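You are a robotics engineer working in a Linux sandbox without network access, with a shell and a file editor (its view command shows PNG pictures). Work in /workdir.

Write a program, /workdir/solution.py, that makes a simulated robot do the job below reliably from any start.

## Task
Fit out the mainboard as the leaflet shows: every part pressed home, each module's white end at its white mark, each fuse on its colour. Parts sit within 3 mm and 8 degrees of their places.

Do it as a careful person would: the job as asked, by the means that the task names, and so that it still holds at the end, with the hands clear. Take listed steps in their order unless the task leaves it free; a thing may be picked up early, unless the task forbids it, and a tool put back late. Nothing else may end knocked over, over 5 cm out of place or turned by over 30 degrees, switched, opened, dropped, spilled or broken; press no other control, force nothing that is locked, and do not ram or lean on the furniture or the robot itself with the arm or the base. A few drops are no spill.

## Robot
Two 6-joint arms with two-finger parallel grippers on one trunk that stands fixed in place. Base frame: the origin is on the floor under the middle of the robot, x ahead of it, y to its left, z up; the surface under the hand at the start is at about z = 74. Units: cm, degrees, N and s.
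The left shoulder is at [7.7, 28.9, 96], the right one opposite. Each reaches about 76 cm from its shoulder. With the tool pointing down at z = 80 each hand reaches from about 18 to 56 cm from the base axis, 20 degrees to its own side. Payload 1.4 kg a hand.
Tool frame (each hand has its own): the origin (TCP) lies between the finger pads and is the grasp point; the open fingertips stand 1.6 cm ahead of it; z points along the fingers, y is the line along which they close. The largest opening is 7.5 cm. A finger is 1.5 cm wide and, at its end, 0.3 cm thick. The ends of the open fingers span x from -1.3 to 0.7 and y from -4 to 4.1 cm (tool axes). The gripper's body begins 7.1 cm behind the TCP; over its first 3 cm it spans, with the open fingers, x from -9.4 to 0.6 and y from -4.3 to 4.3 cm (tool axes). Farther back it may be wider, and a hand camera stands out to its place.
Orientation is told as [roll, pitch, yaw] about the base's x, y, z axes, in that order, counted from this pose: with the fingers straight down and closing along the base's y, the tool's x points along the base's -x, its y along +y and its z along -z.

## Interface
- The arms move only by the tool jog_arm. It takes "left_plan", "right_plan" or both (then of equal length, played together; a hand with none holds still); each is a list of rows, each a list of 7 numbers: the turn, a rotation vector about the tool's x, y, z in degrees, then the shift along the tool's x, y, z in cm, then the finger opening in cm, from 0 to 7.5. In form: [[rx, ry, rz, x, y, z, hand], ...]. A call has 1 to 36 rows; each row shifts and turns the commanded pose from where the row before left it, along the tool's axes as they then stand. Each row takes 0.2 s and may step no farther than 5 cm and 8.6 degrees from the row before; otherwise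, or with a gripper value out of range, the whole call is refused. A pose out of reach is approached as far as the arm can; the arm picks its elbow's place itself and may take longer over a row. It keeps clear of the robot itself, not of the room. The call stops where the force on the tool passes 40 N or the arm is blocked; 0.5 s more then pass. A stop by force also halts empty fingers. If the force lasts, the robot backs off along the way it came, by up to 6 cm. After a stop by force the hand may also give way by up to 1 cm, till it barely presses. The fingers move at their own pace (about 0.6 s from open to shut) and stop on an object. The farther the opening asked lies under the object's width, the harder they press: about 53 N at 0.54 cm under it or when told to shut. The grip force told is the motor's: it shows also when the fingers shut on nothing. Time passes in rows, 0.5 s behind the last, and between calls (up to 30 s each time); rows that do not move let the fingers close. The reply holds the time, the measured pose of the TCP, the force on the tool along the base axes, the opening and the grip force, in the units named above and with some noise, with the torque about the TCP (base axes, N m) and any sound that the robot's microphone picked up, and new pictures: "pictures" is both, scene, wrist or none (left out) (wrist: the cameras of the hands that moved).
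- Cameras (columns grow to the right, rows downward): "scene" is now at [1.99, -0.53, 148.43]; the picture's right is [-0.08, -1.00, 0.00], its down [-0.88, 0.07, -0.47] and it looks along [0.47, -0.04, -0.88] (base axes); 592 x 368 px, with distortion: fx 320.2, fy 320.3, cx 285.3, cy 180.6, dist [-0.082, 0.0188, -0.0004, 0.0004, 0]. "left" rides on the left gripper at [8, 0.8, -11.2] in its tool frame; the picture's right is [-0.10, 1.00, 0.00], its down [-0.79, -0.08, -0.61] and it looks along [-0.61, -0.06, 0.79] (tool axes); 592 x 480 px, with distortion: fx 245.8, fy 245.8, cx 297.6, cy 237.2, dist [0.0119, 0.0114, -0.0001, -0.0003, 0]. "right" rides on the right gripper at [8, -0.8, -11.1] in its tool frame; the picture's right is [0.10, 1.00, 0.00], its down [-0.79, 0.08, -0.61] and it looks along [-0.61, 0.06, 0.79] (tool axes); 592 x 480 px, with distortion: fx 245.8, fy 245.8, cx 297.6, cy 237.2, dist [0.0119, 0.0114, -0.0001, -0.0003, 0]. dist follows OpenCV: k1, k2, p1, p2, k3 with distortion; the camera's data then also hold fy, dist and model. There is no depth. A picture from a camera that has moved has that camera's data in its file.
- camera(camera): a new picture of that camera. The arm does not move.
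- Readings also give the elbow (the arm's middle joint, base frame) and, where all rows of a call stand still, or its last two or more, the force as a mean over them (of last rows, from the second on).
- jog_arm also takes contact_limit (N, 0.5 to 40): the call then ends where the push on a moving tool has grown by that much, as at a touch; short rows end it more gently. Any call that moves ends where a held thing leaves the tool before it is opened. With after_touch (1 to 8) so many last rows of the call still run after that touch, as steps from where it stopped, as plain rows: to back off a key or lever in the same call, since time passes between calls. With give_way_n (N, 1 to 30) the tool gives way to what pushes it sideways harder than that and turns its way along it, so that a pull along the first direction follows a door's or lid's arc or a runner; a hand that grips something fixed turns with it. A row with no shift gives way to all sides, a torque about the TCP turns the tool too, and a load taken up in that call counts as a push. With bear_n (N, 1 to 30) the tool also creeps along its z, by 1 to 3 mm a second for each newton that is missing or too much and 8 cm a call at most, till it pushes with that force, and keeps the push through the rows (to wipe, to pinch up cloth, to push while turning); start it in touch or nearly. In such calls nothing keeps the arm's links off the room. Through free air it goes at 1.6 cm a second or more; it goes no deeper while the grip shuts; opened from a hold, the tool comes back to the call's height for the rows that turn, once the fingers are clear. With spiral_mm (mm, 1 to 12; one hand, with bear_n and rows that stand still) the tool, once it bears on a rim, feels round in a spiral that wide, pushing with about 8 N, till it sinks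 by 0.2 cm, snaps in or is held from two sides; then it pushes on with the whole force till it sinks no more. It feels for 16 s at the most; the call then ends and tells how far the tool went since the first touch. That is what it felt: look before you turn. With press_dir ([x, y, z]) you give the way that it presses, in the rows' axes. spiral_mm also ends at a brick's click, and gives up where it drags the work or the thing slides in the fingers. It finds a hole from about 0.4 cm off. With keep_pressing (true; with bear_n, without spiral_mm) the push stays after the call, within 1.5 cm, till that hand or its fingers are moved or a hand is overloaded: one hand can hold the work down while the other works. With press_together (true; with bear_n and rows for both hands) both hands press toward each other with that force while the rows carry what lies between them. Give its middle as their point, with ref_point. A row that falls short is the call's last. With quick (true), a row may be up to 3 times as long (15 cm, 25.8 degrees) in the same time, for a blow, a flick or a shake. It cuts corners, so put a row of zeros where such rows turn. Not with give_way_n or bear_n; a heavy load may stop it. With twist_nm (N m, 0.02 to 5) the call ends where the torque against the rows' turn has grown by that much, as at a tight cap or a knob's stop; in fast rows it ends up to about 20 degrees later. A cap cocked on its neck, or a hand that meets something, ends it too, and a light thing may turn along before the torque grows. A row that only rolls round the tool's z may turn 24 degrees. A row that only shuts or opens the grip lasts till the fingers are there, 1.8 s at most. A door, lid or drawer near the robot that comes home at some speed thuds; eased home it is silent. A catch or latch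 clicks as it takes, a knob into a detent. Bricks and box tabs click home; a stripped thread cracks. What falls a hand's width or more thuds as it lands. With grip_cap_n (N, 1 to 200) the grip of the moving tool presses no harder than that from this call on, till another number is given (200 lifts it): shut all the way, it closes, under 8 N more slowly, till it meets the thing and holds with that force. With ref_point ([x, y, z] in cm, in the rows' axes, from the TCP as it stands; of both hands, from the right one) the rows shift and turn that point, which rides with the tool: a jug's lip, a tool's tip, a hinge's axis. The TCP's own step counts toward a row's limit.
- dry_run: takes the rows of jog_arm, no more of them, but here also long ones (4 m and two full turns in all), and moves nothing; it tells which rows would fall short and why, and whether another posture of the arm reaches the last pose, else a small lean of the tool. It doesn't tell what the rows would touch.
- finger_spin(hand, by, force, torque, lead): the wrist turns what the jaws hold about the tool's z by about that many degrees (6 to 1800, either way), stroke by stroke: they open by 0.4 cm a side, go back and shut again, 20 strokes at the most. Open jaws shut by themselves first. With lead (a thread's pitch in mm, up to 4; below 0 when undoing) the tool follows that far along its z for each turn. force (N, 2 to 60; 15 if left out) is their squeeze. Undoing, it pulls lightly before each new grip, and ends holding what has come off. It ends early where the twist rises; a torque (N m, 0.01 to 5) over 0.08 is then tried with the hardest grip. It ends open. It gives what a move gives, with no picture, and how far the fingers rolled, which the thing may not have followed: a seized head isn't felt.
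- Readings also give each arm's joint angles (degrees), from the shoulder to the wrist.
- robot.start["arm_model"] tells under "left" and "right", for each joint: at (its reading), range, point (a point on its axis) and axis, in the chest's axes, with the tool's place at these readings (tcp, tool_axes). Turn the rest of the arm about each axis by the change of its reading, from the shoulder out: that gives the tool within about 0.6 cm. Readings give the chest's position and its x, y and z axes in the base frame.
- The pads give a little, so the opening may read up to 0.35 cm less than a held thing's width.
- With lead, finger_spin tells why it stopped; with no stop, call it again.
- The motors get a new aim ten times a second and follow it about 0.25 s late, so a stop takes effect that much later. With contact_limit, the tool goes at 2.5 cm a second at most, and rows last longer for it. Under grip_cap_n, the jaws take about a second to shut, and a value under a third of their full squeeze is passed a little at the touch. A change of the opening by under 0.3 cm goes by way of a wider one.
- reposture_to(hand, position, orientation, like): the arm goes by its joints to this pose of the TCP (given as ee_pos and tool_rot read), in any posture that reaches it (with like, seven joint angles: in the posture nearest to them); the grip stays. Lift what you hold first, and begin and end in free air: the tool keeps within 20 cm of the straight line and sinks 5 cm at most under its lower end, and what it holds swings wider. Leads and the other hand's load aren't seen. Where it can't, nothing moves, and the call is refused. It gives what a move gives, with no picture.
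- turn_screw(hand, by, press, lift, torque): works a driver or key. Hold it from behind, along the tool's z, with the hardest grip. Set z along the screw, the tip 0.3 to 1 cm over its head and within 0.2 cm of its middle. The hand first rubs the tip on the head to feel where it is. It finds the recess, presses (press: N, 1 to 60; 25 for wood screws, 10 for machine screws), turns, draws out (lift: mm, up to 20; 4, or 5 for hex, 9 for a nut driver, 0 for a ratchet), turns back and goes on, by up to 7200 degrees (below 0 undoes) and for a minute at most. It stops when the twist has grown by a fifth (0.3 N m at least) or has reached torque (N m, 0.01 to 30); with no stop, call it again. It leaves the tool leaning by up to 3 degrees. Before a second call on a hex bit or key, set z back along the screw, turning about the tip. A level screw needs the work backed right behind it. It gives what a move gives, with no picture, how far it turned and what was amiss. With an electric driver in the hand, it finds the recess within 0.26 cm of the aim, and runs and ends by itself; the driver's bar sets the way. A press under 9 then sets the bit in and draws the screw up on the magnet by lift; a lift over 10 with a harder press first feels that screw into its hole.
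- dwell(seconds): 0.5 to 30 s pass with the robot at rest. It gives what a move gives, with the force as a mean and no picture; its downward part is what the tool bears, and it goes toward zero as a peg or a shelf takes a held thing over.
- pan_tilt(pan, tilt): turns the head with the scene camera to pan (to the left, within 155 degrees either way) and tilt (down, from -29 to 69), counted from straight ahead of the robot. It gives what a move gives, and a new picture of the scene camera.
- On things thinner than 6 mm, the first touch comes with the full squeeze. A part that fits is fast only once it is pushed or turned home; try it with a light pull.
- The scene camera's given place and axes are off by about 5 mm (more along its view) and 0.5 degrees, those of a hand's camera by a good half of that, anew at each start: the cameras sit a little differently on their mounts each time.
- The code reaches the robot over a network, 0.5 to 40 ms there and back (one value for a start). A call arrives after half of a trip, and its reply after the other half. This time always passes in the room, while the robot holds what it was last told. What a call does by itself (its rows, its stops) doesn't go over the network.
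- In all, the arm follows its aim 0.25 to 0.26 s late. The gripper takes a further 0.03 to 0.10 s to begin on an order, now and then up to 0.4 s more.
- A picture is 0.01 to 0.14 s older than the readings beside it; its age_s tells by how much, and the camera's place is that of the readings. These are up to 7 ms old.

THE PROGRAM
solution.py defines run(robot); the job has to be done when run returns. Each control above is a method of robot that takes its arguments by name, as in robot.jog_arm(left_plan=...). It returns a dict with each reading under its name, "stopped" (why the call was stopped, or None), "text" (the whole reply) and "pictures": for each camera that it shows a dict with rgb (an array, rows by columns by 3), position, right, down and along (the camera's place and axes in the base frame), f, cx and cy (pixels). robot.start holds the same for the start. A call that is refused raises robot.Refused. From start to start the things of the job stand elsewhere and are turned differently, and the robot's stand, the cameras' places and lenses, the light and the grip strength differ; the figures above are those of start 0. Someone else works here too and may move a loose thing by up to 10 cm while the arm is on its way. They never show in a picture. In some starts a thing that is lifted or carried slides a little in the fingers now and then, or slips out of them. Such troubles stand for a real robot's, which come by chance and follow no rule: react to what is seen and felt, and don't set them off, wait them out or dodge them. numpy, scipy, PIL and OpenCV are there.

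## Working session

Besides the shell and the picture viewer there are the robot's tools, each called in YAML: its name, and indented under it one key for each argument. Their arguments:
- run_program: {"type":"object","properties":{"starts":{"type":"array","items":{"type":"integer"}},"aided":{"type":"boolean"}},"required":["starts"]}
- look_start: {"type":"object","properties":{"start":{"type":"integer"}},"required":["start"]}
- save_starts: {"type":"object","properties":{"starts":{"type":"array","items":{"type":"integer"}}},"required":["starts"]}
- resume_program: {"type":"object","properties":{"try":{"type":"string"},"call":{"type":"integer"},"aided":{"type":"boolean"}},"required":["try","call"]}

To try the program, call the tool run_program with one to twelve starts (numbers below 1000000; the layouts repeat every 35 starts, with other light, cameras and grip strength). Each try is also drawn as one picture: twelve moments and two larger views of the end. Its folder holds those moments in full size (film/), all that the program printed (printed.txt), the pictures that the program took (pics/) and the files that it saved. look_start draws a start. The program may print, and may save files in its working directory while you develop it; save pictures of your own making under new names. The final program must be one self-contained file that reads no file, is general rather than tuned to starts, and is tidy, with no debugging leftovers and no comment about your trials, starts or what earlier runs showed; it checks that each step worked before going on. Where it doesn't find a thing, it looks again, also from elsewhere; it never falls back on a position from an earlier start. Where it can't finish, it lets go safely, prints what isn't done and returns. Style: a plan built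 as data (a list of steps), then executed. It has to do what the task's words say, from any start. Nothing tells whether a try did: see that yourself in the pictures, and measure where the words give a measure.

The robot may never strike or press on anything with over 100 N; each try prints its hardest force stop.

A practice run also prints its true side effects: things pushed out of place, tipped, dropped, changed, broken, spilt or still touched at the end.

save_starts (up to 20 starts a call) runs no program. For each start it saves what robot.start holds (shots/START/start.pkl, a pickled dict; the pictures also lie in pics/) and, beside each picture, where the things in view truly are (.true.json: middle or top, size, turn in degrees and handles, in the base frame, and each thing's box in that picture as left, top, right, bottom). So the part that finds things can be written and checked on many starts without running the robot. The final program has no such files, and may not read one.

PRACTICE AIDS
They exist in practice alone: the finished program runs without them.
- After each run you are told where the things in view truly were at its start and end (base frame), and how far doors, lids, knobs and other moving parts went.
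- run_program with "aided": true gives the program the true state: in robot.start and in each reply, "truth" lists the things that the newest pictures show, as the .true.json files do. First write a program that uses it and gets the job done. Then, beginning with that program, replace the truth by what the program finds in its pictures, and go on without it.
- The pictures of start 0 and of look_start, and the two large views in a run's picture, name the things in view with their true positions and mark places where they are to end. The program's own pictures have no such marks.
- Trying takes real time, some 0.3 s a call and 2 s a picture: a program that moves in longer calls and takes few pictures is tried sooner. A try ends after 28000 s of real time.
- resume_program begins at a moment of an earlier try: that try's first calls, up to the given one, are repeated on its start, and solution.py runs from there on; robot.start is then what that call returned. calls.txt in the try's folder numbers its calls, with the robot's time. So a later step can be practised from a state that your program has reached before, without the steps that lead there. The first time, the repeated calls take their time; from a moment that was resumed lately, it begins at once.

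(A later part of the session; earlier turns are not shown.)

```bash
cd /workdir; cat src/s5_plan.py
```

```text
# ------------------------------------------------------------------------------------- planning

class Ground:
    """How high things stand over the table, on a grid, for checking where the hand has room."""

    CORNER, CELL, CELLS = np.array([0.0, -62.0]), 0.1, (900, 1240)
    MARGINS = (0.1, 0.3, 0.6, 1.0, 1.6)

    def __init__(self, things, clutter=None):
        heights = np.full(self.CELLS, -1000, "f4")
        for corners in sorted((c for shape, pose in things for c in carry(pose, shape.corners)), key=lambda c: c[:, 2].max()):
            cv2.fillConvexPoly(heights, cv2.convexHull(self.cells(corners)[:, ::-1].copy()), float(corners[:, 2].max()))
        if clutter is not None:
            heights = np.maximum(heights, cv2.resize(clutter, self.CELLS[::-1], interpolation=cv2.INTER_NEAREST))
        self.tops, layers = heights, []
        for step in range(1, round(self.MARGINS[-1] / self.CELL) + 1):
            heights = cv2.dilate(heights, cv2.getStructuringElement((cv2.MORPH_RECT, cv2.MORPH_CROSS)[step % 2], (3, 3)))
            layers += [heights + margin for margin in self.MARGINS if round(margin / self.CELL) == step]
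        self.layers = np.array(layers)

    def cells(self, points):
        return np.clip((points[..., :2] - self.CORNER) / self.CELL + 0.5, 0, np.array(self.CELLS) - 1).astype("i4")

    def close_to(self, spot):
        """Whether anything stands within the widest margin of a spot."""
        return self.layers[-1][tuple(self.cells(spot))] > TABLE

    def floor(self, points):
        """The height over each point at which the hand can pass freely."""
        least = np.where(points[..., 0] < SHELF_EDGE + 2.8, SHELF_Z[1] + 2.2, TABLE + 3.5)
        return np.maximum(self.layers[-1][tuple(np.moveaxis(self.cells(points), -1, 0))], least)

    def level(self, spot):
        """The middling height of the surface around a spot."""
        row, column = self.cells(spot)
        return max(TABLE, float(np.median(self.tops[max(row - 8, 0):row + 9, max(column - 8, 0):column + 9])))

    def clearance(self, points, inset):
        """For each set of points, how far it is from resting on the table or, so many cells inside its edge, on a thing."""
        tops = cv2.erode(self.tops, np.ones((2 * inset + 1,) * 2))[tuple(np.moveaxis(self.cells(points), -1, 0))]
        return (points[..., 2] - np.maximum(tops, TABLE)).min(-1)

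    def hides(self, spot, eyes):
        """For each of some eyes, whether something stands between it and the thing at a spot."""
        points = spot + np.arange(1.3, 12, 0.2)[:, None] * unit(eyes - spot)[..., None, :]
        return (points[..., 2] < self.tops[tuple(np.moveaxis(self.cells(points), -1, 0))]).any(-1)

    def room(self, points):
        """For each set of points, how many of the margins all of them keep."""
        rows, columns = np.moveaxis(self.cells(points), -1, 0)
        return sum((points[..., 2] > layer[rows, columns]).all(-1).astype(int) for layer in self.layers)


def pointing(yaw, tilt, roll=0):
    """The tool's orientation; a tilt below zero lowers the camera and sends the fingers away from it."""
    return turn(Z * yaw) @ turn(Y * tilt) @ turn(X * roll) @ TOOL_DOWN


@lru_cache(200)
def hand_points(*gaps):
    """Points on the hand, with the fingers at each of some openings."""
    shapes = [HAND, *[fingers(gap, pitch=0.45) for gap in gaps]]
    return np.vstack([points for shape in shapes for points in (shape.edge_points, shape.points)])


def above(tool, height):
    """A tool pose raised by some height and drawn out from under the shelf."""
    points = carry(shifted(tool, Z * height), hand_points(4))
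    return shifted(tool, Z * height + X * max(0, SHELF_EDGE + 4 - points[points[:, 2] < SHELF_Z[1] + 3, 0].min(initial=99)))


def awkwardness(tools, gaps, arms, ground):
    """For each arm and each of a stack of tool poses: how awkward it is; infinite where it can't be."""
    costs, ease = np.full((len(arms), len(tools)), np.inf), np.array([arm.ease(tools) for arm in arms])
    reached = ease.max(0) > 0
    tools, ease = tools[reached], ease[:, reached]
    points, far = carry_all(tools, hand_points(*gaps)), norm(hand_points(*gaps)) > 4.5
    shelf = np.hypot((points[..., 0] - SHELF_EDGE).clip(0), points[..., 2] - points[..., 2].clip(SHELF_Z[0], SHELF_Z[1] + 0.7)).min(1)
    crowding = np.maximum(np.array([np.inf, 3, 1, 0.4, 0.1, 0])[ground.room(points[:, ~far])],
                          np.array([np.inf, 7, 2.5, 0.7, 0.1, 0])[ground.room(points[:, far])])
    for room, least, enough in ((shelf, 1.3, 3.3), (points[:, far, 2].min(1) - TABLE, 0.3, 1)):
        crowding += np.where(room > least, 3 * (enough - room).clip(0), np.inf)
    lean = np.degrees(np.arccos(np.clip(-tools[:, 2, 2], -1, 1)))
    cost = crowding + (lean / 45) ** 2 + 8 * (lean > 52) + 6 * abs(tools[:, 2, 1])
    costs[:, reached] = np.where(ease > 0, cost + 1.5 * np.exp(-abs(ease) / 4) + 3 * np.exp(-abs(ease)), np.inf)
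    return costs


def natural(tools):
    """Whether the fingers close about level and come from above."""
    tilt = np.degrees(np.arctan2(tools[..., 2, 0], -tools[..., 2, 2]))
    return (abs(tools[..., 2, 1]) < 0.42) & (tilt > -55.5) & (tilt < 43.5)


class Holds:
    """All the ways to take a kind of part: across its x or its y, from every side in steps of 6 degrees."""

    def __init__(self, kind):
        self.kind, tools, self.axes = kind, [], []
        for yaw, tilt in itertools.product((0, 90, 180, 270), range(-180, 180, 6)):
            tool, axis = frame(kind.grip, pointing(yaw, tilt)) @ frame(-Z), 1 - yaw // 90 % 2
            for rest in RESTS[kind]:
                if natural(rest @ tool):
                    short = (kind.lowest[axis] if upright(rest) else 0.02) - carry(rest @ tool, FINGERTIPS)[:, 2].min()
                    tool = shifted(tool, rest[2, :3] * (short if upright(rest) else max(short, 0)))
            if kind in FUSES.values() and abs(tilt) < 50:
                tool = shifted(tool, Z * max(0, kind.lowest[axis] - carry(tool, FINGERTIPS)[:, 2].min()))
            tools.append(tool)
            self.axes.append(axis)
        self.tools, self.axes = np.array(tools), np.array(self.axes)
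        # A part that is let go a little tipped falls into place; the hand then stands as for a neighbouring hold.
        self.tipped = {steps: np.roll(np.arange(len(tools)).reshape(4, -1), steps, 1).ravel() for steps in (0, -2, 2)}
        self.risks = 2.0 * (self.axes == 0) * (kind is DRIVER)  # a driver's heat sink offers little to hold end on

    def costs(self, poses, arms, ground, *gaps):
        """How awkward each hold is for each arm at each pose of the part; each of `gaps` has an opening for x and one for y."""
        tools = np.asarray(poses)[:, None] @ self.tools
        costs = np.full((len(poses), len(arms), len(self.tools)), np.inf)
        for axis, its_gaps in enumerate(zip(*gaps)):
            where = np.nonzero(natural(tools) & (self.axes == axis))
            costs[where[0], :, where[1]] = awkwardness(tools[where], np.round(its_gaps, 1), arms, ground).T
        return costs + self.risks

    def like(self, hold):
        """From 0 to 1: how nearly each hold comes from the same side as a given one."""
        return np.exp((self.tools[:, :3, :3] * self.tools[hold, :3, :3]).sum((1, 2)) * 8 - 24)


def lying_fuse(part):
    return part.kind in FUSES.values() and abs(part.levelled[2, 1]) > 0.9


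@dataclass(frozen=True)
class Style:
    """A way to come at a part.  Only a plain one gives a grip that is good for more than moving it elsewhere."""
    play: float  # how far each open finger stands off it
    skew: float  # how far the hand is turned about the vertical
    lift: float  # how much higher it is taken

    @property
    def plain(self):
        return not (self.skew or self.lift)

    @property
    def cost(self):
        skew_cost = 4.5 * np.sin(np.radians(2 * self.skew)) ** 2 + abs(self.skew) / 60
        return 10 * (0.8 - self.play) ** 1.8 + 2 * (not self.plain) + skew_cost + 5 * self.lift

    def aim(self, part):
        """The pose for which the hold is taken; a lying fuse is best held by the middle of its body."""
        pose = part.levelled @ frame(-Z * 0.35 * (lying_fuse(part) and not self.plain))
        pivot = carry(pose, part.kind.grip)
        return frame(pivot + Z * self.lift, turn(Z * self.skew)) @ frame(-pivot) @ pose

    def openings(self, part):
        points = carry(inverse(self.aim(part)) @ part.levelled, part.kind.shape.points) - part.kind.grip
        return 2 * self.play + (2 * abs(points[:, :2]).max(0) if self.skew else np.array(part.kind.widths))

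    def costs(self, part, arms, ground):
        """How awkward each hold is for each arm, with the fingers open and shut."""
        return HOLDS[part.kind].costs([self.aim(part)], arms, ground, self.openings(part), part.kind.widths)[0] + self.cost


@dataclass
class Move:
    part: Part
    cost: float
    arm: Arm
    hold: int
    style: Style
    stop: np.ndarray  # where to set the part down for another grip; None if it goes straight in
    seat: np.ndarray

    @property
    def tool(self):
        return self.style.aim(self.part) @ HOLDS[self.part.kind].tools[self.hold]

    @property
    def axis(self):
        return HOLDS[self.part.kind].axes[self.hold]

    @property
    def opening(self):
        return self.style.openings(self.part)[self.axis]


HOLDS = {kind: Holds(kind) for kind in KINDS}
STYLES = sorted(itertools.starmap(Style, itertools.product((0.8, 0.5, 0.28), range(-75, 91, 15), (0, 0.2, 0.55, 0.9))),
                key=lambda style: style.cost)
RELEASE_PLAY, REGRIP_COST, DEAD_END_COST = 0.35, 2.5, 40


def stopovers(rests, spots):
    return np.reshape([frame((*spot, TABLE), turn(Z * yaw)) @ rest for spot in spots for yaw in range(0, 360, 20) for rest in rests], (-1, 4, 4))


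def plan_move(part, seat, arms, ground, spots, penalties):
    """The next move of a part toward its seat, or None; `penalties` adds to the cost of each arm and hold."""
    kind, holds, seats = part.kind, HOLDS[part.kind], lookalikes(part.kind, seat)
    widths, styles, takes = np.array(kind.widths), [], []
    for style in STYLES:
        if takes and style.cost > np.min(takes) + 2:
            break
        if style.lift < 0.3 and abs(style.skew) < 50 or lying_fuse(part):
            styles.append(style)
            takes.append(style.costs(part, arms, ground) + penalties)
    takes = np.array(takes)
    plug_in = holds.costs([shifted(pose, Z * 0.3) for pose in seats], arms, ground, widths + 2 * RELEASE_PLAY)
    if kind in FUSES.values():
        eyes = np.array([[(pose @ holds.tools @ arm.mount)[:, :3, 3] for arm in arms] for pose in seats])
        plug_in += 6.0 * (holds.tools[:, 2, 0] < -0.5) + 6.0 * ground.hides(carry(seat, kind.shape.middle), eyes)
    elif kind not in (SCREEN, PROCESSOR):
        plug_in += 1.0 * (holds.axes == 0)
    finish, doubt = plug_in.min(0), 5 * (not upright(part.pose) and ground.close_to(part.middle))
    direct = takes + finish + np.reshape([doubt if style.plain else np.inf for style in styles], (-1, 1, 1))
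    by_stop = np.full_like(direct, np.inf)
    if spots and direct.min() > takes.min() + finish.min() + REGRIP_COST:
        alike = max(RESTS[kind], key=lambda rest: rest[2, :3] @ part.pose[2, :3])
        stops = stopovers([alike] if upright(alike) or lying_fuse(part) else RESTS[kind], spots)
        handle = holds.costs(stops, arms, ground, widths + 2 * STYLES[0].play, widths) + penalties
        release = np.array([handle[..., others] + 2 * abs(tip) for tip, others in holds.tipped.items()])
        for _ in range(4):
            onward = release + (handle + finish).min((1, 2), initial=DEAD_END_COST)[:, None, None] + REGRIP_COST
            finish = np.minimum(finish, onward.min((0, 1)))
        by_stop = takes + onward.min((0, 1))
    costs = np.minimum(direct, by_stop)
    style, side, hold = best = np.unravel_index(costs.argmin(), costs.shape)
    if np.isinf(costs[best]):
        return None
    stop = None
    if by_stop[best] < direct[best]:
        tip, place = np.unravel_index(onward[..., side, hold].argmin(), onward.shape[:2])
        stop = stops[place] @ holds.tools[list(holds.tipped.values())[tip][hold]] @ inverse(holds.tools[hold])
    return Move(part, costs[best], arms[side], hold, styles[style], stop, seats[plug_in[:, side, hold].argmin()])



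@dataclass
class Sweep:
    """A stroke with the back of the shut fingers, for a part that no hold reaches."""
    part: Part
    cost: float
    arm: Arm
    start: np.ndarray
    shift: np.ndarray


def plan_sweep(part, arms, ground):
    """A stroke, square to the fingers' back, that brings a part nearer to a place where it can be taken, or None."""
    def remaining(shift):
        return np.inf if ground.close_to(part.middle + shift) else (0.2 * takes + norm(shifts - shift)).min()

    shifts = np.array(list(itertools.product(range(-8, 9, 2), range(-16, 17, 2), [0])))
    takes = HOLDS[part.kind].costs([shifted(part.levelled, shift) for shift in shifts], arms, ground, np.add(part.kind.widths, 1.6))
    takes = takes.min((1, 2))
    corners, starts, risks = carry(part.pose, part.kind.shape.points) - part.middle, [], []
    for yaw, tilt, spin in itertools.product(range(-72, 73, 6), range(-66, -20, 3), range(-105, 106, 15)):
        rotation = pointing(yaw, tilt) @ turn(Z * spin)
        back, ahead = unit(rotation.T[::2] * [1, 1, 0])
        for height, overlap in itertools.product((-0.2, 0, 0.2), (0.4, 0.8)):
            tip = back * ((corners @ back).min() - 0.5) + overlap * ahead + Z * height * np.ptp(corners[:, 2])
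            starts.append(frame(part.middle + tip, rotation) @ frame(-FINGERTIPS[1]))
            risks.append(5 * height - 3 * overlap)
    costs, least, sweep = 0.1 * awkwardness(np.array(starts), [0], arms, ground) + risks, np.inf, None
    possible = np.argwhere(np.isfinite(costs))
    for side, index in possible[::len(possible) // 600 * 2 + 1]:
        arm, start = arms[side], starts[index]
        strokes = np.outer(np.arange(2.5, 13.5, 1.5), unit(start[:3, 0] * [1, 1, 0]))
        strain = np.maximum.accumulate(awkwardness(np.array([shifted(start, stroke) for stroke in strokes]), [0], [arm], ground)[0])
        for stroke, cost in zip(strokes, costs[side, index] + 0.1 * strain):
            if np.isinf(cost + remaining(stroke)):
                break
            if cost + remaining(stroke) < least and remaining(stroke) < (0.2 * takes + norm(shifts)).min() - 1:
                least, sweep = cost + remaining(stroke), Sweep(part, 30 * ground.close_to(part.middle), arm, start, stroke)
    return sweep
```

```bash
cd /workdir; cat src/s7_job.py
```

```text
# ------------------------------------------------------------------------------------------ job

@dataclass(frozen=True)
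class Step:
    name: str
    kind: Kind
    at: tuple  # the socket's middle on the board

    @property
    def seat(self):
        return frame((*self.at, self.kind.rim - self.kind.depth))


PLAN = [
    Step("screen module", SCREEN, (-4.2, 4.3)),
    Step("processor module", PROCESSOR, (-4.0, 8.5)),
    *[Step(f"driver module {n}", DRIVER, (1.2, y)) for n, y in enumerate(AXES_Y, 1)],
    *[Step(f"relay {n}", RELAY, (x, -0.5)) for n, x in enumerate(RELAY_X, 1)],
    *[Step(f"{colour} fuse", FUSES[colour], (-4.0, y)) for colour, y in FUSE_Y.items()],
    *[Step(f"terminal plug {n}", PLUG, (5.55, y)) for n, y in enumerate(AXES_Y, 1)],
]


def sight_slack(view, point, along, across, angle):
    """A fit's slack that differs along the line of sight, where a picture tells least, and across it."""
    ray = unit(point - view.eye)
    slack = np.diag([across ** 2] * 3 + [angle ** 2] * 3)
    slack[:3, :3] += (along ** 2 - across ** 2) * np.outer(ray, ray)
    return slack


class Grip:
    """A part in a hand."""

    def __init__(self, arm, kind, axis, pose):
        """`axis` is the part's own axis along which the flat pads hold it square and in their middle, if any."""
        self.arm, self.kind, self.axis, self.held = arm, kind, axis, inverse(arm.tool) @ pose
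        way = Y if axis is None else self.held[:3, axis] * np.sign(self.held[1, axis])
        pivot = carry(self.held, kind.grip)
        self.held = frame(pivot * [1, 0, 1], turn(np.degrees(np.cross(way, Y)))) @ frame(-pivot) @ self.held

    @property
    def pose(self):
        return self.arm.tool @ self.held

    def tool_for(self, pose):
        return pose @ inverse(self.held)

    def refit(self, view, others, along, across, angle, start=np.zeros(6)):
        """Fit the part in the hand, letting it slide and pivot between the pads, from a twist in the tool's axes."""
        shape, closing, pivot = self.kind.shape, self.arm.tool[:3, 1], frame(carry(self.held, self.kind.grip))
        tightness = np.linalg.inv(sight_slack(view, carry(self.pose, shape.middle), along, across, angle))
        tightness[:3, :3] += np.outer(closing, closing) / 0.04 ** 2
        tightness[3:, 3:] += (np.eye(3) - np.outer(closing, closing)) / 0.4 ** 2
        pose = self.arm.tool @ pivot @ nudge(start) @ inverse(pivot) @ self.held
        return fit(shape, pose, [view], others, np.linalg.inv(tightness), (4, 3, 2, 2))

    def feel(self):
        """Make sure that the fingers' opening suits the part."""
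        if self.arm.gap < 0.25:
            raise Trouble(f"the {self.kind.name} is not in the hand")
        if self.axis is not None and not -0.5 < self.arm.gap - self.kind.widths[self.axis] < 0.45:
            raise Trouble(f"the {self.kind.name} is not square in the fingers")

    def check(self, view, others, fresh=False):
        """Follow the part if it has moved in the fingers, as it may well have if the grip is `fresh`; tell how well it shows."""
        kind, small = self.kind, self.kind in FUSES.values()
        self.feel()
        if self.axis is None:
            return 0.6
        poses = [self.refit(view, others, *slack).pose for slack in ((0.002, 0.004, 0.1), (0.15 if fresh else 0.05, 0.25, 2))]
        merits = [judge(view, kind, pose, others) + bonus for pose, bonus in zip(poses, (0 if fresh else 0.07, 0))]
        if max(merits) < 0.5:
            ray = unit(carry(self.pose, kind.grip) - view.eye) @ self.arm.tool[:3, :3]
            for slide, angle in itertools.product((-0.7, -0.35, 0, 0.35, 0.7), (0,) if small else (-14, 0, 14)):
                start = np.r_[slide * unit(np.cross(ray, Y)), Y * angle]
                poses.append(self.refit(view, others, 0.08 if small else 0.2, 0.25, 2 if small else 6, start).pose)
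                merits.append(judge(view, kind, poses[-1], others) - (0.18 if angle else 0.12))
        best = np.argmax(merits) if max(merits) > 0.48 else 0
        P('  held', np.array(merits[:2]), max(merits), best, twist_between(self.held, inverse(self.arm.tool) @ poses[best]), 'gap', self.arm.gap)  #D
        self.held = inverse(self.arm.tool) @ poses[best]
        return max(merits)


class Touch:
    """Where a held part that bears on its socket truly is.

    Pictures of it all err alike, most of all along the line of sight.  The odds of each such error
    are weighed, touch after touch, by where the part can have come to rest: in the socket, on its
    rim or beside it.
    """

    def __init__(self, kind, ray, closing):
        self.kind, self.thin = kind, kind in FUSES.values()
        steps = 0.03 * np.moveaxis(np.mgrid[-24:25, -24:25, -9:10], 0, -1)
        self.errors = steps @ np.array([ray, unit(np.cross(closing, Z)), closing])
        self.odds = ((1 + (steps / [0.28, 0.16 if self.thin else 0.08, 0.05]) ** 2) ** -2.5).prod(-1)
        self.error, self.entered, self.astray = np.zeros(3), 0.0, 0.0

    def weigh(self, off, pushed):
        """Take in how far from its seat the part appears, after a light touch or after it was `pushed`."""
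        def bell(values, spread):
            return np.exp(-0.5 * (values / spread) ** 2)

        def centred(play):
            return expit((play + 0.07 * self.thin - abs(x)) / 0.025) * expit((play - abs(y)) / 0.025)

        x, y, z = np.moveaxis(off[:3] + self.errors, -1, 0)
        rim, ledge = self.kind.depth + 0.03 * (not pushed), 0.35 if self.thin else 2 if self.kind is PLUG else 0.25
        funnel = np.interp(z, [rim - 0.25, rim - 0.05], [0.08, 0.16])
        sunk = 4 * bell(z if pushed else z - rim + 0.2, 0.08) + 0.7 * ((z > 0) & (z < rim - 0.05 - 0.1 * pushed))
        cases = np.array([centred(funnel) * 0.16 / funnel * sunk,
                          (1 - 0.9 * centred(0.12)) * expit((ledge + 0.05 - abs(y)) / 0.03) * 8 * bell(z - rim, 0.05),
                          expit((abs(y) - ledge) / 0.03) * (1.5 * bell(z + 0.05, 0.15) + 0.3 * (z < rim)),
                          np.full_like(z, 0.02)])
        cases *= gaussian_filter(self.odds, (0.5, 0.5 + self.thin * (1 + 2.5 * pushed + 4 * self.astray), 0.3))
        cases /= cases.sum()
        self.odds, (self.entered, _, self.astray, _) = cases.sum(0), cases.sum((1, 2, 3))
        self.error = self.errors.reshape(-1, 3)[gaussian_filter(self.odds, 1.5).argmax()]
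        P('  touch', 'in', self.entered, 'astray', self.astray, 'error', self.error)  #D


class Job(Bench):
    """Moves the parts from the table into their sockets."""

    PATIENCE = 40  # how many moves, searches and checks one step may take

    def __init__(self, robot):
        super().__init__(robot)
        self.grip, self.move = None, None
        self.site = None      # where the hand is at work
        self.upset = False    # whether something has gone wrong there
        self.plugged = False  # whether the next socket may hold its part

    def wanted(self):
        return [kind for kind in KINDS if any(step.kind is kind for step in PLAN[len(self.seated):])]

    def lacks(self, kind):
        """Whether fewer parts of a kind are known to lie about than are still needed."""
        return sum(part.kind is kind for part in self.loose) < sum(step.kind is kind for step in PLAN[len(self.seated):])

    def recognise(self, view, part):
        """Bring a part's pose up to date from a close view; tell whether it lies much as was thought."""
        kind, before = part.kind, part.levelled
        self.see_rack(view, part.middle)
        others, spot = self.things(part), np.r_[part.middle[:2], foot(*part.thing)]
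        found = identify([view], spot, [(kind, shifted(part.pose, -spot))], others, False, 2)
        LAST['prior'] = found and round(found.quality, 2)  #D
        if not found or found.quality < 0.82:
            other = identify([view], np.r_[spot[:2], part.floor], [(kind, pose) for pose in attitudes(kind, part.awry)], others, False, 2)
            if other and other.quality > 0.58:
                found = likelier(found, other) if part.awry else likelier(other, found)
        P('hover', LAST['prior'], found and found.quality, found and twist_between(part.pose, found.pose), LAST['options']); snap(G, view, [(found or part).thing], 'hover'); dump('hover', (kind.name, view, self.busy.tool, self.busy.gap, (found or part).pose, others))  #D
        if not found or found.quality < (0.5 if kind in FUSES.values() else 0.58):
            self.loose.remove(part)
            raise Trouble(f"the {kind.name} is no longer where it was")
        found = self.settle(found, view) if part.awry else found
        part.pose, part.floor = max(lookalikes(kind, found.pose), key=lambda pose: np.trace(inverse(before) @ pose)), found.floor
        return norm(turn_of(inverse(before) @ part.levelled)) < 9

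    def make_sure_of_room(self, view, spot):
        """Raise the alarm if a part has turned up near a spot."""
        ground = self.ground()
        for _, stray, _ in self.strays(view, self.things()):
            if norm(stray - spot) < 5.5 and not ground.close_to(stray):
                self.clutter[cell(stray)] = 2.4
                raise Trouble("something new lies in the way")

    def sight(self, move):
        """Look at a part from just over it; tell whether the hold that was planned still suits it."""
        arm, part = move.arm, move.part
        arm.opening, self.site = min(move.opening + 1.8, WIDEST), part.middle
        self.travel(arm, above(move.tool, 5.5))
        view = arm.look()
        if not self.recognise(view, part):
            return False
        self.make_sure_of_room(view, part.middle)
        part.sightings += 1
        return part.sightings > 2 or np.isfinite(move.style.costs(part, [arm], self.ground(part))[0, move.hold])

    def track(self, move):
        """Refit a part that the hand is about to take; tell how far the hand is from its hold."""
        part, shape, view = move.part, move.part.kind.shape, move.arm.look()
        self.see_rack(view, part.middle)
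        others = self.things(part)
        old, merits = part.pose, []  #D
        if in_sight(view, *part.thing, others) > 0.5:
            poses = [part.pose, Patch(view, around(*part.thing, 0.2), 0.9, others).slide(*part.thing)[1]]
            poses = [fit(shape, pose, [view], others, sight_slack(view, part.middle, 0.3, 0.3, 1.5), (5, 3, 2, 2)).pose for pose in poses]
            merits = [judge(view, part.kind, pose, others) for pose in poses]
            P('  merits', np.array(merits)) if max(merits) < 0.35 else 0; snap(G, view, [part.thing], 'lost') if max(merits) < 0.35 else 0  #D
            if max(merits) < 0.35:
                raise Trouble(f"the {part.kind.name} is not between the fingers")
            height, part.pose = part.middle[2], poses[int(merits[1] > merits[0] + 0.03)]
            part.floor += part.middle[2] - height
        P('look', np.array(merits), twist_between(old, part.pose), 'tips over foot', carry(move.arm.tool, FINGERTIPS)[:, 2].min() - foot(*part.thing), 'F', move.arm.lift, 'off', twist_between(move.tool, move.arm.tool)); snap(G, view, [part.thing], 'look'); dump('look', (part.kind.name, view, move.arm.tool, move.arm.gap, part.pose, others))  #D
        return twist_between(move.tool, move.arm.tool)

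    def landing(self, move):
        """The pose in which the open fingers, rolled to suit, both come down on what is beside a lying part."""
        part, tool, supports = move.part, move.tool, self.supports()
        span, seen_too_high = move.opening - move.style.play, part.floor - supports.level(carry(part.pose, part.kind.grip))
        points = hand_points(round(move.opening, 1), round(span - move.style.play, 1))
        drops = [supports.clearance(carry(tool, points[side * points[:, 1] > 0]) - Z * seen_too_high, 0) for side in (-1, 1)]
        drops = np.minimum(drops, move.style.lift + 0.5)
        roll = np.degrees(np.clip((drops[1] - drops[0]) / span, -0.3, 0.3)) * unit(np.cross(Z, tool[:3, 1]))
        tips = carry(tool, FINGERTIPS.mean(0))
        P('  landing', drops, seen_too_high, roll)  #D
        return frame(tips - Z * drops.mean(), turn(roll)) @ frame(-tips) @ tool

    def straddle(self, move):
        """Lower the open fingers on both sides of a part: till they touch down, if it lies flat."""
        arm, part = move.arm, move.part
        arm.opening = min(move.opening, WIDEST)
        for _ in range(3):
            top = carry(part.pose, part.kind.shape.points)[:, 2].max()
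            arm.move(shifted(move.tool, Z * (top + 0.5 - carry(move.tool, FINGERTIPS)[:, 2].min())), pace=1)
            off = self.track(move)
            arm.rebase()
            if norm(off[:2]) < 0.6 * move.style.play:
                break
        tips = carry(move.tool, FINGERTIPS)[:, 2]
        if tips.min() - move.style.lift < foot(part.kind.shape, part.levelled) + 0.4:
            for attempt in range(4):
                arm.press(shifted(self.landing(move), -Z * 0.2), FINGERTIPS[tips.argmin()], [2, 4], rise=1.5)
                self.track(move)
                off = twist_between(self.landing(move), arm.tool)
                if off[2] > 0.8:
                    raise Trouble(f"the fingers do not get down beside the {part.kind.name}")
                if norm(off[:2]) < 0.25 or attempt == 3:
                    break
                arm.move(shifted(self.landing(move), Z * 1.5))
                arm.rebase()
            arm.move()
            return
        arm.move(shifted(move.tool, Z * 0.1), pace=0.4)
        for _ in range(3):
            if -0.2 < twist_between(move.tool, arm.tool)[2] < 0.15:
                break
            arm.rebase()
            arm.move(move.tool, pace=0.3)
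        if self.track(move)[2] > 0.6:
            raise Trouble(f"the fingers do not get down beside the {part.kind.name}")

    def take(self, move):
        """Shut the fingers on a part and lift it; put it back unless it, and nothing else, has come along."""
        arm, part, kind = move.arm, move.part, move.part.kind
        self.loose.remove(part)
        grip, opening = Grip(arm, kind, None if move.style.skew else move.axis, part.pose), arm.opening
        arm.set_opening(0)
        down = arm.tool
        try:
            grip.feel()
            arm.rebase()
            arm.move(shifted(arm.tool, Z * 2), above(arm.tool, 3), pace=1)
            view, others = arm.look(), self.things()
            merit = grip.check(view, others, fresh=True)
            snap(G, view, [(kind.shape, grip.pose)], 'held'); dump('held', (kind.name, view, arm.tool, arm.gap, grip.pose, others))  #D
            lying = fit(*part.thing, [view], others, sight_slack(view, part.middle, 0.1, 0.4, 3), (7, 5, 3, 2)).pose
            P('  left behind?', merit, judge(view, kind, lying, others))  #D
            if judge(view, kind, lying, others) > max(0.7, merit + 0.15):
                raise Trouble(f"the {kind.name} has not come along")
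            if not self.see_rack(view, part.middle):
                raise Trouble(f"the rack has come along with the {kind.name}")
< truncated lines 265-284 >
...om', twist_between(start, arm.tool)); snap(G, arm.look(), [part.thing], 'sweep', 120)  #D
        arm.move(start, shifted(start, stroke.shift), pace=0.4)
        P('  sweep to', twist_between(shifted(start, stroke.shift), arm.tool)); snap(G, arm.look(), [(part.kind.shape, shifted(part.pose, stroke.shift))], 'sweep', 120)  #D
        arm.move(shifted(arm.tool, Z * 4), pace=1)
        self.survey(self.site, 12, self.wanted())

    def let_go(self, play):
        arm, self.grip = self.grip.arm, None
        with suppress(Stopped):
            arm.move()
        arm.set_opening(arm.gap + 2 * play + 0.1)
        arm.rebase()
        arm.move(shifted(arm.tool, Z * 3), pace=0.9)

    def set_down(self, pose, wary=True):
        """Put the held part on the table; a fuse held by its faces is tipped so that it falls flat."""
        grip, arm, kind, self.site = self.grip, self.grip.arm, self.grip.kind, pose[:3, 3]
        if arm.gap < 0.8:
            tipped = [frame(self.site, turn(angle * unit(np.cross(Z, grip.tool_for(pose)[:3, 1])))) @ frame(-self.site) @ pose for angle in (-25, 25)]
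            pose = max(tipped, key=lambda option: arm.ease(grip.tool_for(option)))
        pose = shifted(pose, Z * (TABLE - foot(kind.shape, pose)))
        self.travel(arm, grip.tool_for(shifted(pose, Z * 3)), grip)
        if wary:
            view = arm.look()
            grip.check(view, self.things())
            view.covered |= view.mask([around(kind.shape, grip.pose, 0.8)], 3)
            self.make_sure_of_room(view, pose[:3, 3])
        underside = (*carry(pose, kind.shape.middle)[:2], TABLE)
        arm.press(grip.tool_for(shifted(pose, -Z * 0.3)), carry(grip.held @ inverse(pose), underside), [2, 4], rise=1.5)
        P('set down', arm.lift, twist_between(pose, grip.pose))  #D
        self.loose.insert(0, Part(kind, at_rest(kind, shifted(pose, (grip.pose - pose)[:3, 3])), awry=not upright(pose) or arm.gap < 0.8))
        self.let_go(STYLES[0].play)

    def unload(self):
        """Put the held part down wherever that is easiest."""
        grip, ground = self.grip, self.ground()
        stops = stopovers([np.eye(4), *RESTS[grip.kind]], self.free_spots(ground))
        tools = grip.tool_for(stops)
        costs = awkwardness(tools, [round(grip.arm.gap + 1.2, 1)], [grip.arm], ground)[0] + 20 * ~natural(tools) - stops[:, 2, 2]
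        costs += 3 * (TABLE - carry_all(tools, FINGERTIPS)[..., 2].min(1)).clip(0) + 0.03 * norm(tools[:, :3, 3] - grip.arm.tool[:3, 3])
        self.set_down(stops[costs.argmin()], wary=False)

    def gauge(self, seat, guess):
        """The board as seen from here, how far the held part is from its seat, and the line of sight to it."""
        grip, arm, kind = self.grip, self.grip.arm, self.grip.kind
        view = arm.look()
        seen = self.see_board(view, guess, [(kind.shape, grip.pose)])
        grip.check(view, self.fitted(seen))
        off = twist_between(seat, inverse(seen) @ grip.pose)
        P('gauge', 'off', off, 'F', arm.lift, true_near(carry(grip.pose, kind.shape.middle))); snap(G, view, [(kind.shape, grip.pose), (BOARD, seen)], 'gauge'); dump('gauge', (kind.name, view, arm.tool, arm.gap, grip.pose, self.fitted(seen), seat))  #D
        return seen, off, unit(carry(grip.pose, kind.shape.middle) - view.eye) @ seen[:3, :3]

    def plug_in(self, seat):
        """Line the held part up over its socket, push it in and let go; `seat` is its pose on the board."""
        grip, arm, kind, bias = self.grip, self.grip.arm, self.grip.kind, np.zeros(6)

        def goal(height):
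            return grip.tool_for(board @ frame(seat[:3, 3] + bias[:3] + Z * height, turn(bias[3:]) @ seat[:3, :3]))

        self.site = carry(self.board, seat[:3, 3])
        self.travel(arm, grip.tool_for(self.board @ shifted(seat, Z * (kind.depth + 2))), grip)
        board, _, ray = self.gauge(seat, self.board)
        touch, ground, self.plugged = Touch(kind, ray, arm.tool[:3, 1] @ board[:3, :3]), self.ground(), True
        stir, most = ((0.22, 0.13, 1), 1.1) if touch.thin else ((0.3, 0.25, 1), 1.6)
        for attempt in range(16):
            if arm.ease(goal(0)) < -4 or not ground.room(carry(goal(0.3), np.vstack([HAND.points, HAND.edge_points]))):
                raise Trouble(f"the {kind.name} sits too badly in the fingers")
            home, point = goal(0), grip.held[:3, 3]
            arm.press(shifted(home, Z * (kind.depth - 0.15)), point, np.linspace(0.5, 5, 10), 2.2, stir, most)
            seen, off, _ = self.gauge(seat, board)
            touch.weigh(off, pushed=False)
            beside = touch.astray > 0.5
            if touch.entered > 0.2:
                to_hand = inverse(arm.tool) @ shifted(seen, Z * 0.25)
                arm.push(shifted(home, Z * (kind.depth - 0.3)), point)
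                pushed = self.gauge(seat, arm.tool @ to_hand)[1]
                touch.weigh(pushed, pushed=True)
                P('PUSHED', kind.name, 'try', attempt, 'sink', off[2] - pushed[2], 'z', pushed[2])  #D
                if touch.entered > 0.5 and off[2] - pushed[2] > 0.15:
                    break
            off[:3] += touch.error
            if beside:
                bias[:2] -= off[:2] * [0.15, 0.3] / max(1, abs(off[1]) / 0.45)
            else:
                bias -= off * [1, 1, 0, 0.6, 0.6, 0.6] * max(0.55, 0.85 - 0.1 * attempt)
        else:
            raise Trouble(f"the {kind.name} does not enter its socket")
        with suppress(Stopped):
            arm.press(home, point, [10, 0])
        self.let_go(RELEASE_PLAY)

    def inspect(self, kind, seat):
        """The part at a seat as it appears from two sides, or None."""
        arm, pose, others = self.busy, self.board @ seat, self.fitted(self.board)
        corners, middle = around(kind.shape, pose, 0.8), carry(pose, kind.shape.middle)
        views = [view for view in [arm.look()] if view.merit(middle) > 0.1 and view.sees(around(kind.shape, pose, 0)).mean() > 0.7]
        poses, merits = self.outlooks(arm, corners)
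        sights = unit(carry_all(poses, arm.mount[None, :3, 3])[:, 0] - middle)
        while len(views) < 2:
            parallax = norm(np.cross(sights, unit(views[0].eye - middle))).clip(0, 0.65) if views else 0.65
            self.glide(arm, poses[(merits.min(1) * parallax - 0.001 * norm(arm.angles(poses) - arm.angles(arm.tool))).argmax()])
            views.append(arm.look())
        for view in views:
            view.pose = self.board @ inverse(self.see_board(view, self.board, [(kind.shape, pose)])) @ view.pose
        rough = identify(views, pose[:3, 3], [(kind, shifted(pose, -pose[:3, 3]))], others, True, 1.0)
        poses = [fit(kind.shape, start, views, others, [0.3, 0.3, 0.3, 3, 3, 3], (3, 2, 2)).pose
                 for start in [pose, shifted(pose, Z * 0.3), *([rough.pose] if rough else [])]]
        parts = [Part(kind, pose, np.mean([judge(view, kind, pose, others) for view in views]), True) for pose in poses]
        part = max(parts, key=lambda part: part.quality)
        P('seated?', kind.name, np.array([p.quality for p in parts]), twist_between(self.board @ seat @ frame(kind.shape.middle), part.pose @ frame(kind.shape.middle)), np.array([presence(view, part, others) for view in views]), true_near(part.middle)); [snap(G, view, [part.thing, *others], 'seated') for view in views]; dump('seated', (kind.name, views, self.board, part.pose, others, seat))  #D
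        return part if part.quality > 0.35 and min(presence(view, part, others) for view in views) > 0.2 else None

    def press_home(self, part):
        """Push on the top of a plugged part with the shut fingertips."""
        over = np.r_[part.kind.grip[:2], 5]
        top, options = carry(part.pose, over - Z * part.kind.shape.cast(over, -Z[None])[0]), []
        for yaw, tilt in itertools.product(range(-40, 41, 20), range(-40, 21, 10)):
            tip = FINGERTIPS.mean(0) if tilt == 0 else min(FINGERTIPS, key=lambda tip: pointing(yaw, tilt)[2] @ tip)
            options.append((frame(top, pointing(yaw, tilt)) @ frame(-tip), tip))
        costs = awkwardness(np.array([tool for tool, _ in options]), [0], self.arms, self.ground())
        side, best = np.unravel_index((costs - [[0.3 * (arm is self.busy)] for arm in self.arms]).argmin(), costs.shape)
        if np.isinf(costs[side, best]):
            return
        arm, (tool, tip) = self.arms[side], options[best]
        arm.opening = 0
        self.travel(arm, shifted(tool, Z * 2.5))
        seen = self.see_board(arm.look(), self.board, [part.thing])
        tool = seen @ inverse(self.board) @ shifted(tool, -Z * 0.15)
        for _ in range(5):
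            arm.press(tool, tip, [1, 2, 4], rise=2)
            seen = self.see_board(arm.look(), seen, [part.thing])
            off = carry(self.board @ inverse(seen) @ arm.tool, tip) - top
            P('pressing', off)  #D
            if norm(off[:2]) < 0.25:
                arm.push(tool, tip)
                break
            tool = shifted(tool, off * [-0.7, -0.7, 0])
        arm.move(shifted(tool, Z * 4))

    def make_fast(self, step):
        """Press a step's part until it is home; if it will not go, it counts as loose again."""
        kind, centre = step.kind, frame(step.kind.shape.middle)
        self.site = carry(self.board, step.seat[:3, 3])
        for attempt in range(3):
            part = self.inspect(kind, step.seat) or self.inspect(kind, step.seat)
            if not part:
                self.plugged = False
                raise Trouble(f"the {kind.name} is not in its socket")
            off = twist_between(self.board @ step.seat @ centre, part.pose @ centre)
            if attempt == 2 or off[2] < 0.12 + 0.03 * attempt and norm(off[3:]) < 5.5 or not within(off * [1, 1, 0, 1, 1, 1], 0.45, 22):
                break
            self.press_home(part)
        self.plugged = False
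        self.loose = [other for other in self.loose if norm(other.middle - part.middle) > 1.2]
        if within(off, 0.27, 14):
            self.seated.append((kind.shape, step.seat))
        else:
            print(f"{step.name}: it sits wrongly")
            P('!!!!! sits wrongly', off)  #D
            self.loose.append(part)

    def choose(self, step, penalties):
        """The best next move for a step, or None; a part that lies on the board goes first."""
        moves = []
        for part in self.loose:
            if part.kind is step.kind:
                ground = self.ground(part)
                moves.append(plan_move(part, self.board @ step.seat, self.arms, ground, self.free_spots(ground), penalties)
                             or plan_sweep(part, self.arms, ground))
        return min(filter(None, moves), default=None,
                   key=lambda move: move.cost + 100 * max(0, 0.7 - move.part.quality) - 50 * self.on_board(move.part))

    def advance(self, step, penalties):
        """Bring a part that suits a step one move nearer to its socket, or else look for one."""
        move, self.move = self.choose(step, penalties), None
        if isinstance(move, Sweep):
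            self.sweep(move)
            return
        if not move:
            places = [part.middle for part in self.loose if part.kind is step.kind]
            self.survey(*((places[0], 6, self.wanted()) if places else (self.board[:3, 3], 50, [step.kind])))
            self.plugged = not any(part.kind is step.kind for part in self.loose)
            return
        T = move.tool; P('=====', step.name, move.arm.side, 'axis', move.axis, 'tilt', np.degrees(np.arctan2(T[2, 0], -T[2, 2])), move.part.middle, move.part.quality, tuple(vars(move.style).values()), 'cost', move.cost, 'stop', None if move.stop is None else move.stop[:2, 3])  #D
        self.move = move
        if not self.sight(move):
            return
        self.straddle(move)
        self.take(move)
        if move.stop is None:
            self.plug_in(inverse(self.board) @ move.seat)
        else:
            self.set_down(move.stop @ inverse(move.style.aim(move.part)) @ move.part.pose)

    def recover(self, step):
        """Free the working hand, and look anew at the place where things went wrong."""
        arm = self.busy
        if carry(arm.tool, FINGERTIPS)[:, 2].min() < TABLE + 5.5:
            with suppress(Stopped):
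                arm.move(shifted(arm.tool, Z * 3), above(arm.tool, 4), pace=1)
        holding = self.grip and arm.gap > 0.3
        if holding:
            self.unload()
        elif self.grip:
            self.grip, self.site = None, self.grip.pose[:3, 3]
        if holding or not self.plugged:
            self.survey(self.site, 12, self.wanted())
            if self.lacks(step.kind):
                self.survey(self.board[:3, 3], 50, [step.kind])
        self.upset = False

    def do(self, step):
        """Work on a step until its part is seen to be home."""
        penalties, done = np.zeros((len(self.arms), len(HOLDS[step.kind].tools))), len(self.seated)
        for _ in range(self.PATIENCE):
            dump('state', ({k: v for k, v in vars(self).items() if k in ('board', 'rack', 'extent', 'inland', 'clutter', 'site', 'upset', 'plugged')}, len(self.seated), [(p.kind.name, p.pose, p.quality, p.awry, p.floor) for p in self.loose], [(a.errors, a.mount, a.given_mount, a.opening) for a in self.arms], self.busy and self.busy.side, self.grip and (self.grip.kind.name, self.grip.axis, self.grip.held), penalties))  #D
            try:
                if self.upset:
                    self.recover(step)
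                elif self.plugged:
                    self.make_fast(step)
                else:
                    self.advance(step, penalties)
            except (Trouble, ValueError, self.robot.Refused) as trouble:
                print(f"{step.name}: {trouble}")
                P('!!!!!', step.name, trouble)  #D
                if self.move:
                    penalties[self.arms.index(self.move.arm)] += 2.5 * HOLDS[step.kind].like(self.move.hold)
                    self.plugged |= self.on_board(self.move.part)
                self.move, self.upset = None, True
            if len(self.seated) > done:
                return
        raise Trouble(f"giving up on the {step.name}")

    def withdraw(self):
        """Put down whatever is still held and take both hands clear of the work."""
        with suppress(Trouble):
            if self.grip:
                self.unload()
        with suppress(Trouble):
            if self.busy:
                self.park(self.busy)


def run(robot):
    robot = Rec(robot)  #D
    job = Job(robot)
    try:
        views = job.set_up()
        job.survey(job.board[:3, 3], 36, KINDS, False, views)
        for step in PLAN:
            job.do(step)
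    except (Trouble, ValueError, robot.Refused) as trouble:
        print(trouble)
    job.withdraw()
    missing = [step.name for step in PLAN[len(job.seated):]]
    print("Not done: " + ", ".join(missing) if missing else "The mainboard is fitted out.")
```

```bash
cd /workdir; sed -n 255,290p src/s7_job.py; cat tools.py; cat dbg.py; cat build.py
```

```text
            arm.move(shifted(arm.tool, Z * 2), above(arm.tool, 3), pace=1)
            view, others = arm.look(), self.things()
            merit = grip.check(view, others, fresh=True)
            snap(G, view, [(kind.shape, grip.pose)], 'held'); dump('held', (kind.name, view, arm.tool, arm.gap, grip.pose, others))  #D
            lying = fit(*part.thing, [view], others, sight_slack(view, part.middle, 0.1, 0.4, 3), (7, 5, 3, 2)).pose
            P('  left behind?', merit, judge(view, kind, lying, others))  #D
            if judge(view, kind, lying, others) > max(0.7, merit + 0.15):
                raise Trouble(f"the {kind.name} has not come along")
            if not self.see_rack(view, part.middle):
                raise Trouble(f"the rack has come along with the {kind.name}")
        except Trouble:
            if arm.gap > 0.25 and arm.tool[2, 3] > down[2, 3] + 0.5:
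                with suppress(Stopped):
                    arm.move(shifted(down, Z * 2), shifted(down, Z * 0.1), pace=0.6)
            arm.set_opening(opening)
            raise
        self.grip = grip

    def sweep(self, stroke):
        """Push a part along the table, and look where it has got to."""
        arm, part, planned_at = stroke.arm, stroke.part, stroke.part.middle
        arm.opening, self.site = 0, part.middle + stroke.shift / 2
        P('===== sweep', arm.side, part.middle, stroke.shift, carry(stroke.start, FINGERTIPS[1]) - part.middle)  #D
        self.travel(arm, shifted(stroke.start, Z * 3), near=2)
        self.recognise(arm.look(), part)
        start = shifted(stroke.start, part.middle - planned_at)
        for height in (1.5, 0.3):
            arm.move(shifted(start, Z * height), pace=0.5)
            arm.rebase()
        P('  sweep from', twist_between(start, arm.tool)); snap(G, arm.look(), [part.thing], 'sweep', 120)  #D
        arm.move(start, shifted(start, stroke.shift), pace=0.4)
        P('  sweep to', twist_between(shifted(start, stroke.shift), arm.tool)); snap(G, arm.look(), [(part.kind.shape, shifted(part.pose, stroke.shift))], 'sweep', 120)  #D
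        arm.move(shifted(arm.tool, Z * 4), pace=1)
        self.survey(self.site, 12, self.wanted())

    def let_go(self, play):
from sol import *
import pickle,json,time
from mont import mont
from kin import rpy
np.set_printoptions(precision=2,suppress=True,linewidth=200)
def campose(c): return frame(c['position'],squared_up(np.array([c['right'],c['down'],c['along']]).T))
def show(v,shape,pose,others=(),n=230,half=None,R=2,txt=''):
    e=find_edges(v,shape,pose,others,R); c,z=v.project(carry(pose,shape.middle)); h=half or shape.radius*1.4*v.f/z; S=n/2/h
    M=np.array([[S,0,n/2-S*c[0]],[0,S,n/2-S*c[1]]]); im=cv2.warpAffine(v.rgb,M,(n,n),flags=cv2.INTER_CUBIC); im=((np.clip(im,0,255)/255)**.7*255).astype('u1')[:,:,::-1].copy()
    for u,o,w in zip(v.project(carry(pose,shape.edge_points[e.index]))[0],e.offset,e.weight):
        p=M@[*u,1]; cv2.circle(im,(int(p[0]*8),int(p[1]*8)),6,(0,255,0) if w>0 and abs(o)<.7 else (255,0,255),-1,cv2.LINE_AA,3)
    if v.own_hand: im=im[::-1,::-1].copy()
    cv2.putText(im,txt,(2,13),0,.42,(0,0,0),3); cv2.putText(im,txt,(2,13),0,.42,(255,255,255),1); return im
def truth(s):
    T={}
    for c in['scene','left','right']:
        for t in json.load(open(f'/workdir/shots/{s}/pics/000_{c}.true.json'))['things']: T[tuple(t['centre'])]=t
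    return list(T.values())
KN={k.name:k for k in KINDS}; KN['blue relay']=RELAY

SH={}
def undump(f):
    def dec(o):
        if isinstance(o,dict) and 'view' in o:
            v=View.__new__(View); v.rgb=cv2.imdecode(o['rgb'],1).astype('f4')/.8; v.pose,v.f,v.centre,v.size=o['pose'],o['f'],o['centre'],o['size']
            v.own_hand=dec(o['own_hand']); v.covered=np.unpackbits(o['covered']).reshape(v.rgb.shape[:2])>0; return v
        if isinstance(o,dict) and 'shape' in o:
            if len(o['paints'])==len(BOARD.paints): return BOARD
            k=o['corners'].tobytes()+o['paints'].tobytes()
            if k not in SH: SH[k]=Shape(list(zip(o['paints'],o['corners'])),2)
            return SH[k]
        if isinstance(o,list): return [dec(x) for x in o]
        return o
    return dec(pickle.load(open(f,'rb')))
def bench(run):
    s=int(run.split('start')[1]); import glob
    class R: start=pickle.load(open(f'/workdir/shots/{s%35}/start.pkl','rb'))
    job=Job(R); views,more,job.board,job.extent,job.clutter,A=undump(sorted(glob.glob(f'/workdir/runs/{run}/snap/*survey.pkl'))[0])
    for a,x in zip(job.arms,A): a.errors,a.mount,a.given_mount=x
    return job,views,more
def pic(v): 
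    im=np.clip(v.rgb,0,255).astype('u1')[:,:,::-1].copy(); return im[::-1,::-1].copy() if v.own_hand else im
def hmap(job):
    im=cv2.applyColorMap((np.sqrt(job.clutter/16)*255).astype('u1'),cv2.COLORMAP_JET); im[~job.extent]=0; return cv2.resize(im[::-1,::-1],None,fx=3,fy=3,interpolation=cv2.INTER_NEAREST)
def rebal(vs):
    for v in vs: v.balance()
def bench2(run,k=0):
    s=int(run.split('start')[1]); import glob
    class R: start=pickle.load(open(f'/workdir/shots/{s%35}/start.pkl','rb'))
    job=Job(R); views,_,job.board,job.extent,job.clutter,A,c,r,job.seated,job.rack,L=undump(sorted(glob.glob(f'/workdir/runs/{run}/snap/*survey.pkl'))[k])
    job.loose=[Part(KN[n],p) for n,p in L]; job.inland=job.extent
    for a,x in zip(job.arms,A): a.errors,a.mount,a.given_mount=x
    return job,views,np.array(c),r
def state(run,call):
    s=int(run.split('start')[1])
    class R: start=pickle.load(open(f'/workdir/shots/{s%35}/start.pkl','rb'))
    job=Job(R); V,n,L,A,busy,grip,pen=undump(f'/workdir/runs/{run}/snap/{call:04d}_state.pkl')
    vars(job).update(V); job.loose=[Part(KN[k],*r) for k,*r in L]
    for a,x in zip(job.arms,A): a.errors,a.mount,a.given_mount,a.opening=x
    return job,n,pen
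import numpy as np,pickle,cv2,os,time,sys
np.set_printoptions(precision=2,suppress=True,linewidth=220)
OUT=None; N=[0]; T0=time.time(); LAST={}; SN=[0]; ON=[False]
def P(*a):
    global OUT
    if not ON[0]: return
    if OUT is None: OUT=open('out.txt','a')
    print(f'[{N[0]}]',*[f'{x:.2f}' if isinstance(x,(float,np.floating)) else x for x in a],file=OUT,flush=True)
class Rec:
    def __init__(s,r):
        s.r=r; s.start=r.start; s.Refused=r.Refused; s.f=open('log.txt','a'); LAST.update(r.start); ON[0]=True; N[0]=0; SN[0]=0
        global OUT; OUT=None
        os.makedirs('snap',exist_ok=True)
    def __getattr__(s,name):
        def call(**k):
            t=time.time(); r=getattr(s.r,name)(**k); N[0]+=1; LAST.update(r)
            h='left' if 'left_plan' in k or k.get('camera')=='left' else 'right'
            extra=[l for l in r['text'].split('\n') if l.split(':')[0] not in r and 'allow a turn' not in l]
            pl=k.get(h+'_plan'); o={a:b for a,b in k.items() if 'plan' not in a and a!='pictures'}
            if name=='jog_arm': print(N[0],h[0],len(pl),np.sum(pl,0)[:6],'g%.2f'%pl[-1][6],o,'->',r[h+'_ee_pos'],r[h+'_tool_rot'],'F',r[h+'_ft_force'],'g',r[h+'_finger_gap'],r[h+'_finger_force'],r['stopped'],'t',r['time'],'%.1fs'%(time.time()-t),extra,file=s.f,flush=True)
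            else: print(N[0],name,o,'t',r.get('time'),'%.1fs'%(time.time()-t),file=s.f,flush=True)
            if name=='jog_arm' and (o or r['stopped'] or extra): P('   call',o,r['stopped'],extra,'F',r[h+'_ft_force'])
            return r
        return call
def snap(G,v,things,txt='',half=None,n=300):
    if not ON[0]: return
    shape,pose=things[0]; c,z=v.project(G['carry'](pose,shape.middle)); h=half or max(shape.radius*1.6,3.0)*v.f/z; S=n/2/h
    M=np.array([[S,0,n/2-S*c[0]],[0,S,n/2-S*c[1]]]); im=cv2.warpAffine(v.rgb,M,(n,n),flags=cv2.INTER_CUBIC); im=((np.clip(im,0,255)/255)**.7*255).astype('u1')[:,:,::-1].copy()
    for i,(shape,pose) in enumerate(things):
        e=G['find_edges'](v,shape,pose,things[:i]+things[i+1:],2)
        for u,o,w in zip(v.project(G['carry'](pose,shape.edge_points[e.index]))[0],e.offset,e.weight):
            p=M@[*u,1]; cv2.circle(im,(int(p[0]*8),int(p[1]*8)),5,(0,255,0) if w>0 and abs(o)<.7 else (255,0,255),-1,cv2.LINE_AA,3)
    if v.own_hand: im=im[::-1,::-1].copy()
    txt=f'{N[0]} {txt}'; cv2.putText(im,txt,(2,13),0,.42,(0,0,0),3); cv2.putText(im,txt,(2,13),0,.42,(255,255,255),1)
    SN[0]+=1; cv2.imwrite(f'snap/{N[0]:04d}_{SN[0]:03d}.png',im)
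def dump(name,obj):
    if not ON[0]: return
    def enc(o):
        t=type(o).__name__
        if t=='View': return dict(view=1,rgb=cv2.imencode('.png',np.clip(o.rgb*.8+.5,0,255).astype('u1'))[1],pose=o.pose,f=o.f,centre=o.centre,size=o.size,own_hand=enc(o.own_hand),covered=np.packbits(o.covered))
        if t=='Shape': return dict(shape=1,paints=o.paints,corners=o.corners)
        if t in('list','tuple'): return [enc(x) for x in o]
        return o
    pickle.dump(enc(obj),open(f'snap/{N[0]:04d}_{name}.pkl','wb'))
def true_near(p):
    T=LAST.get('truth') or []
    if not T: return None
    t=min(T,key=lambda t:np.linalg.norm(np.array(t['centre'])-p)); return t['name'],t['centre'],t['yaw'],t['tilt']
import glob,sys,re
s=''.join(open(f).read() for f in sorted(glob.glob('/workdir/src/s[0-9]_*.py'))).rstrip()+'\n'
open('/workdir/sol.py','w').write(s)
if len(sys.argv)>1:
    if sys.argv[1]=='final': s=''.join(l for l in s.splitlines(True) if not l.rstrip().endswith('#D'))
    elif sys.argv[1]!='dev': s+=open(sys.argv[1]).read()
    open('/workdir/solution.py','w').write(s)
```

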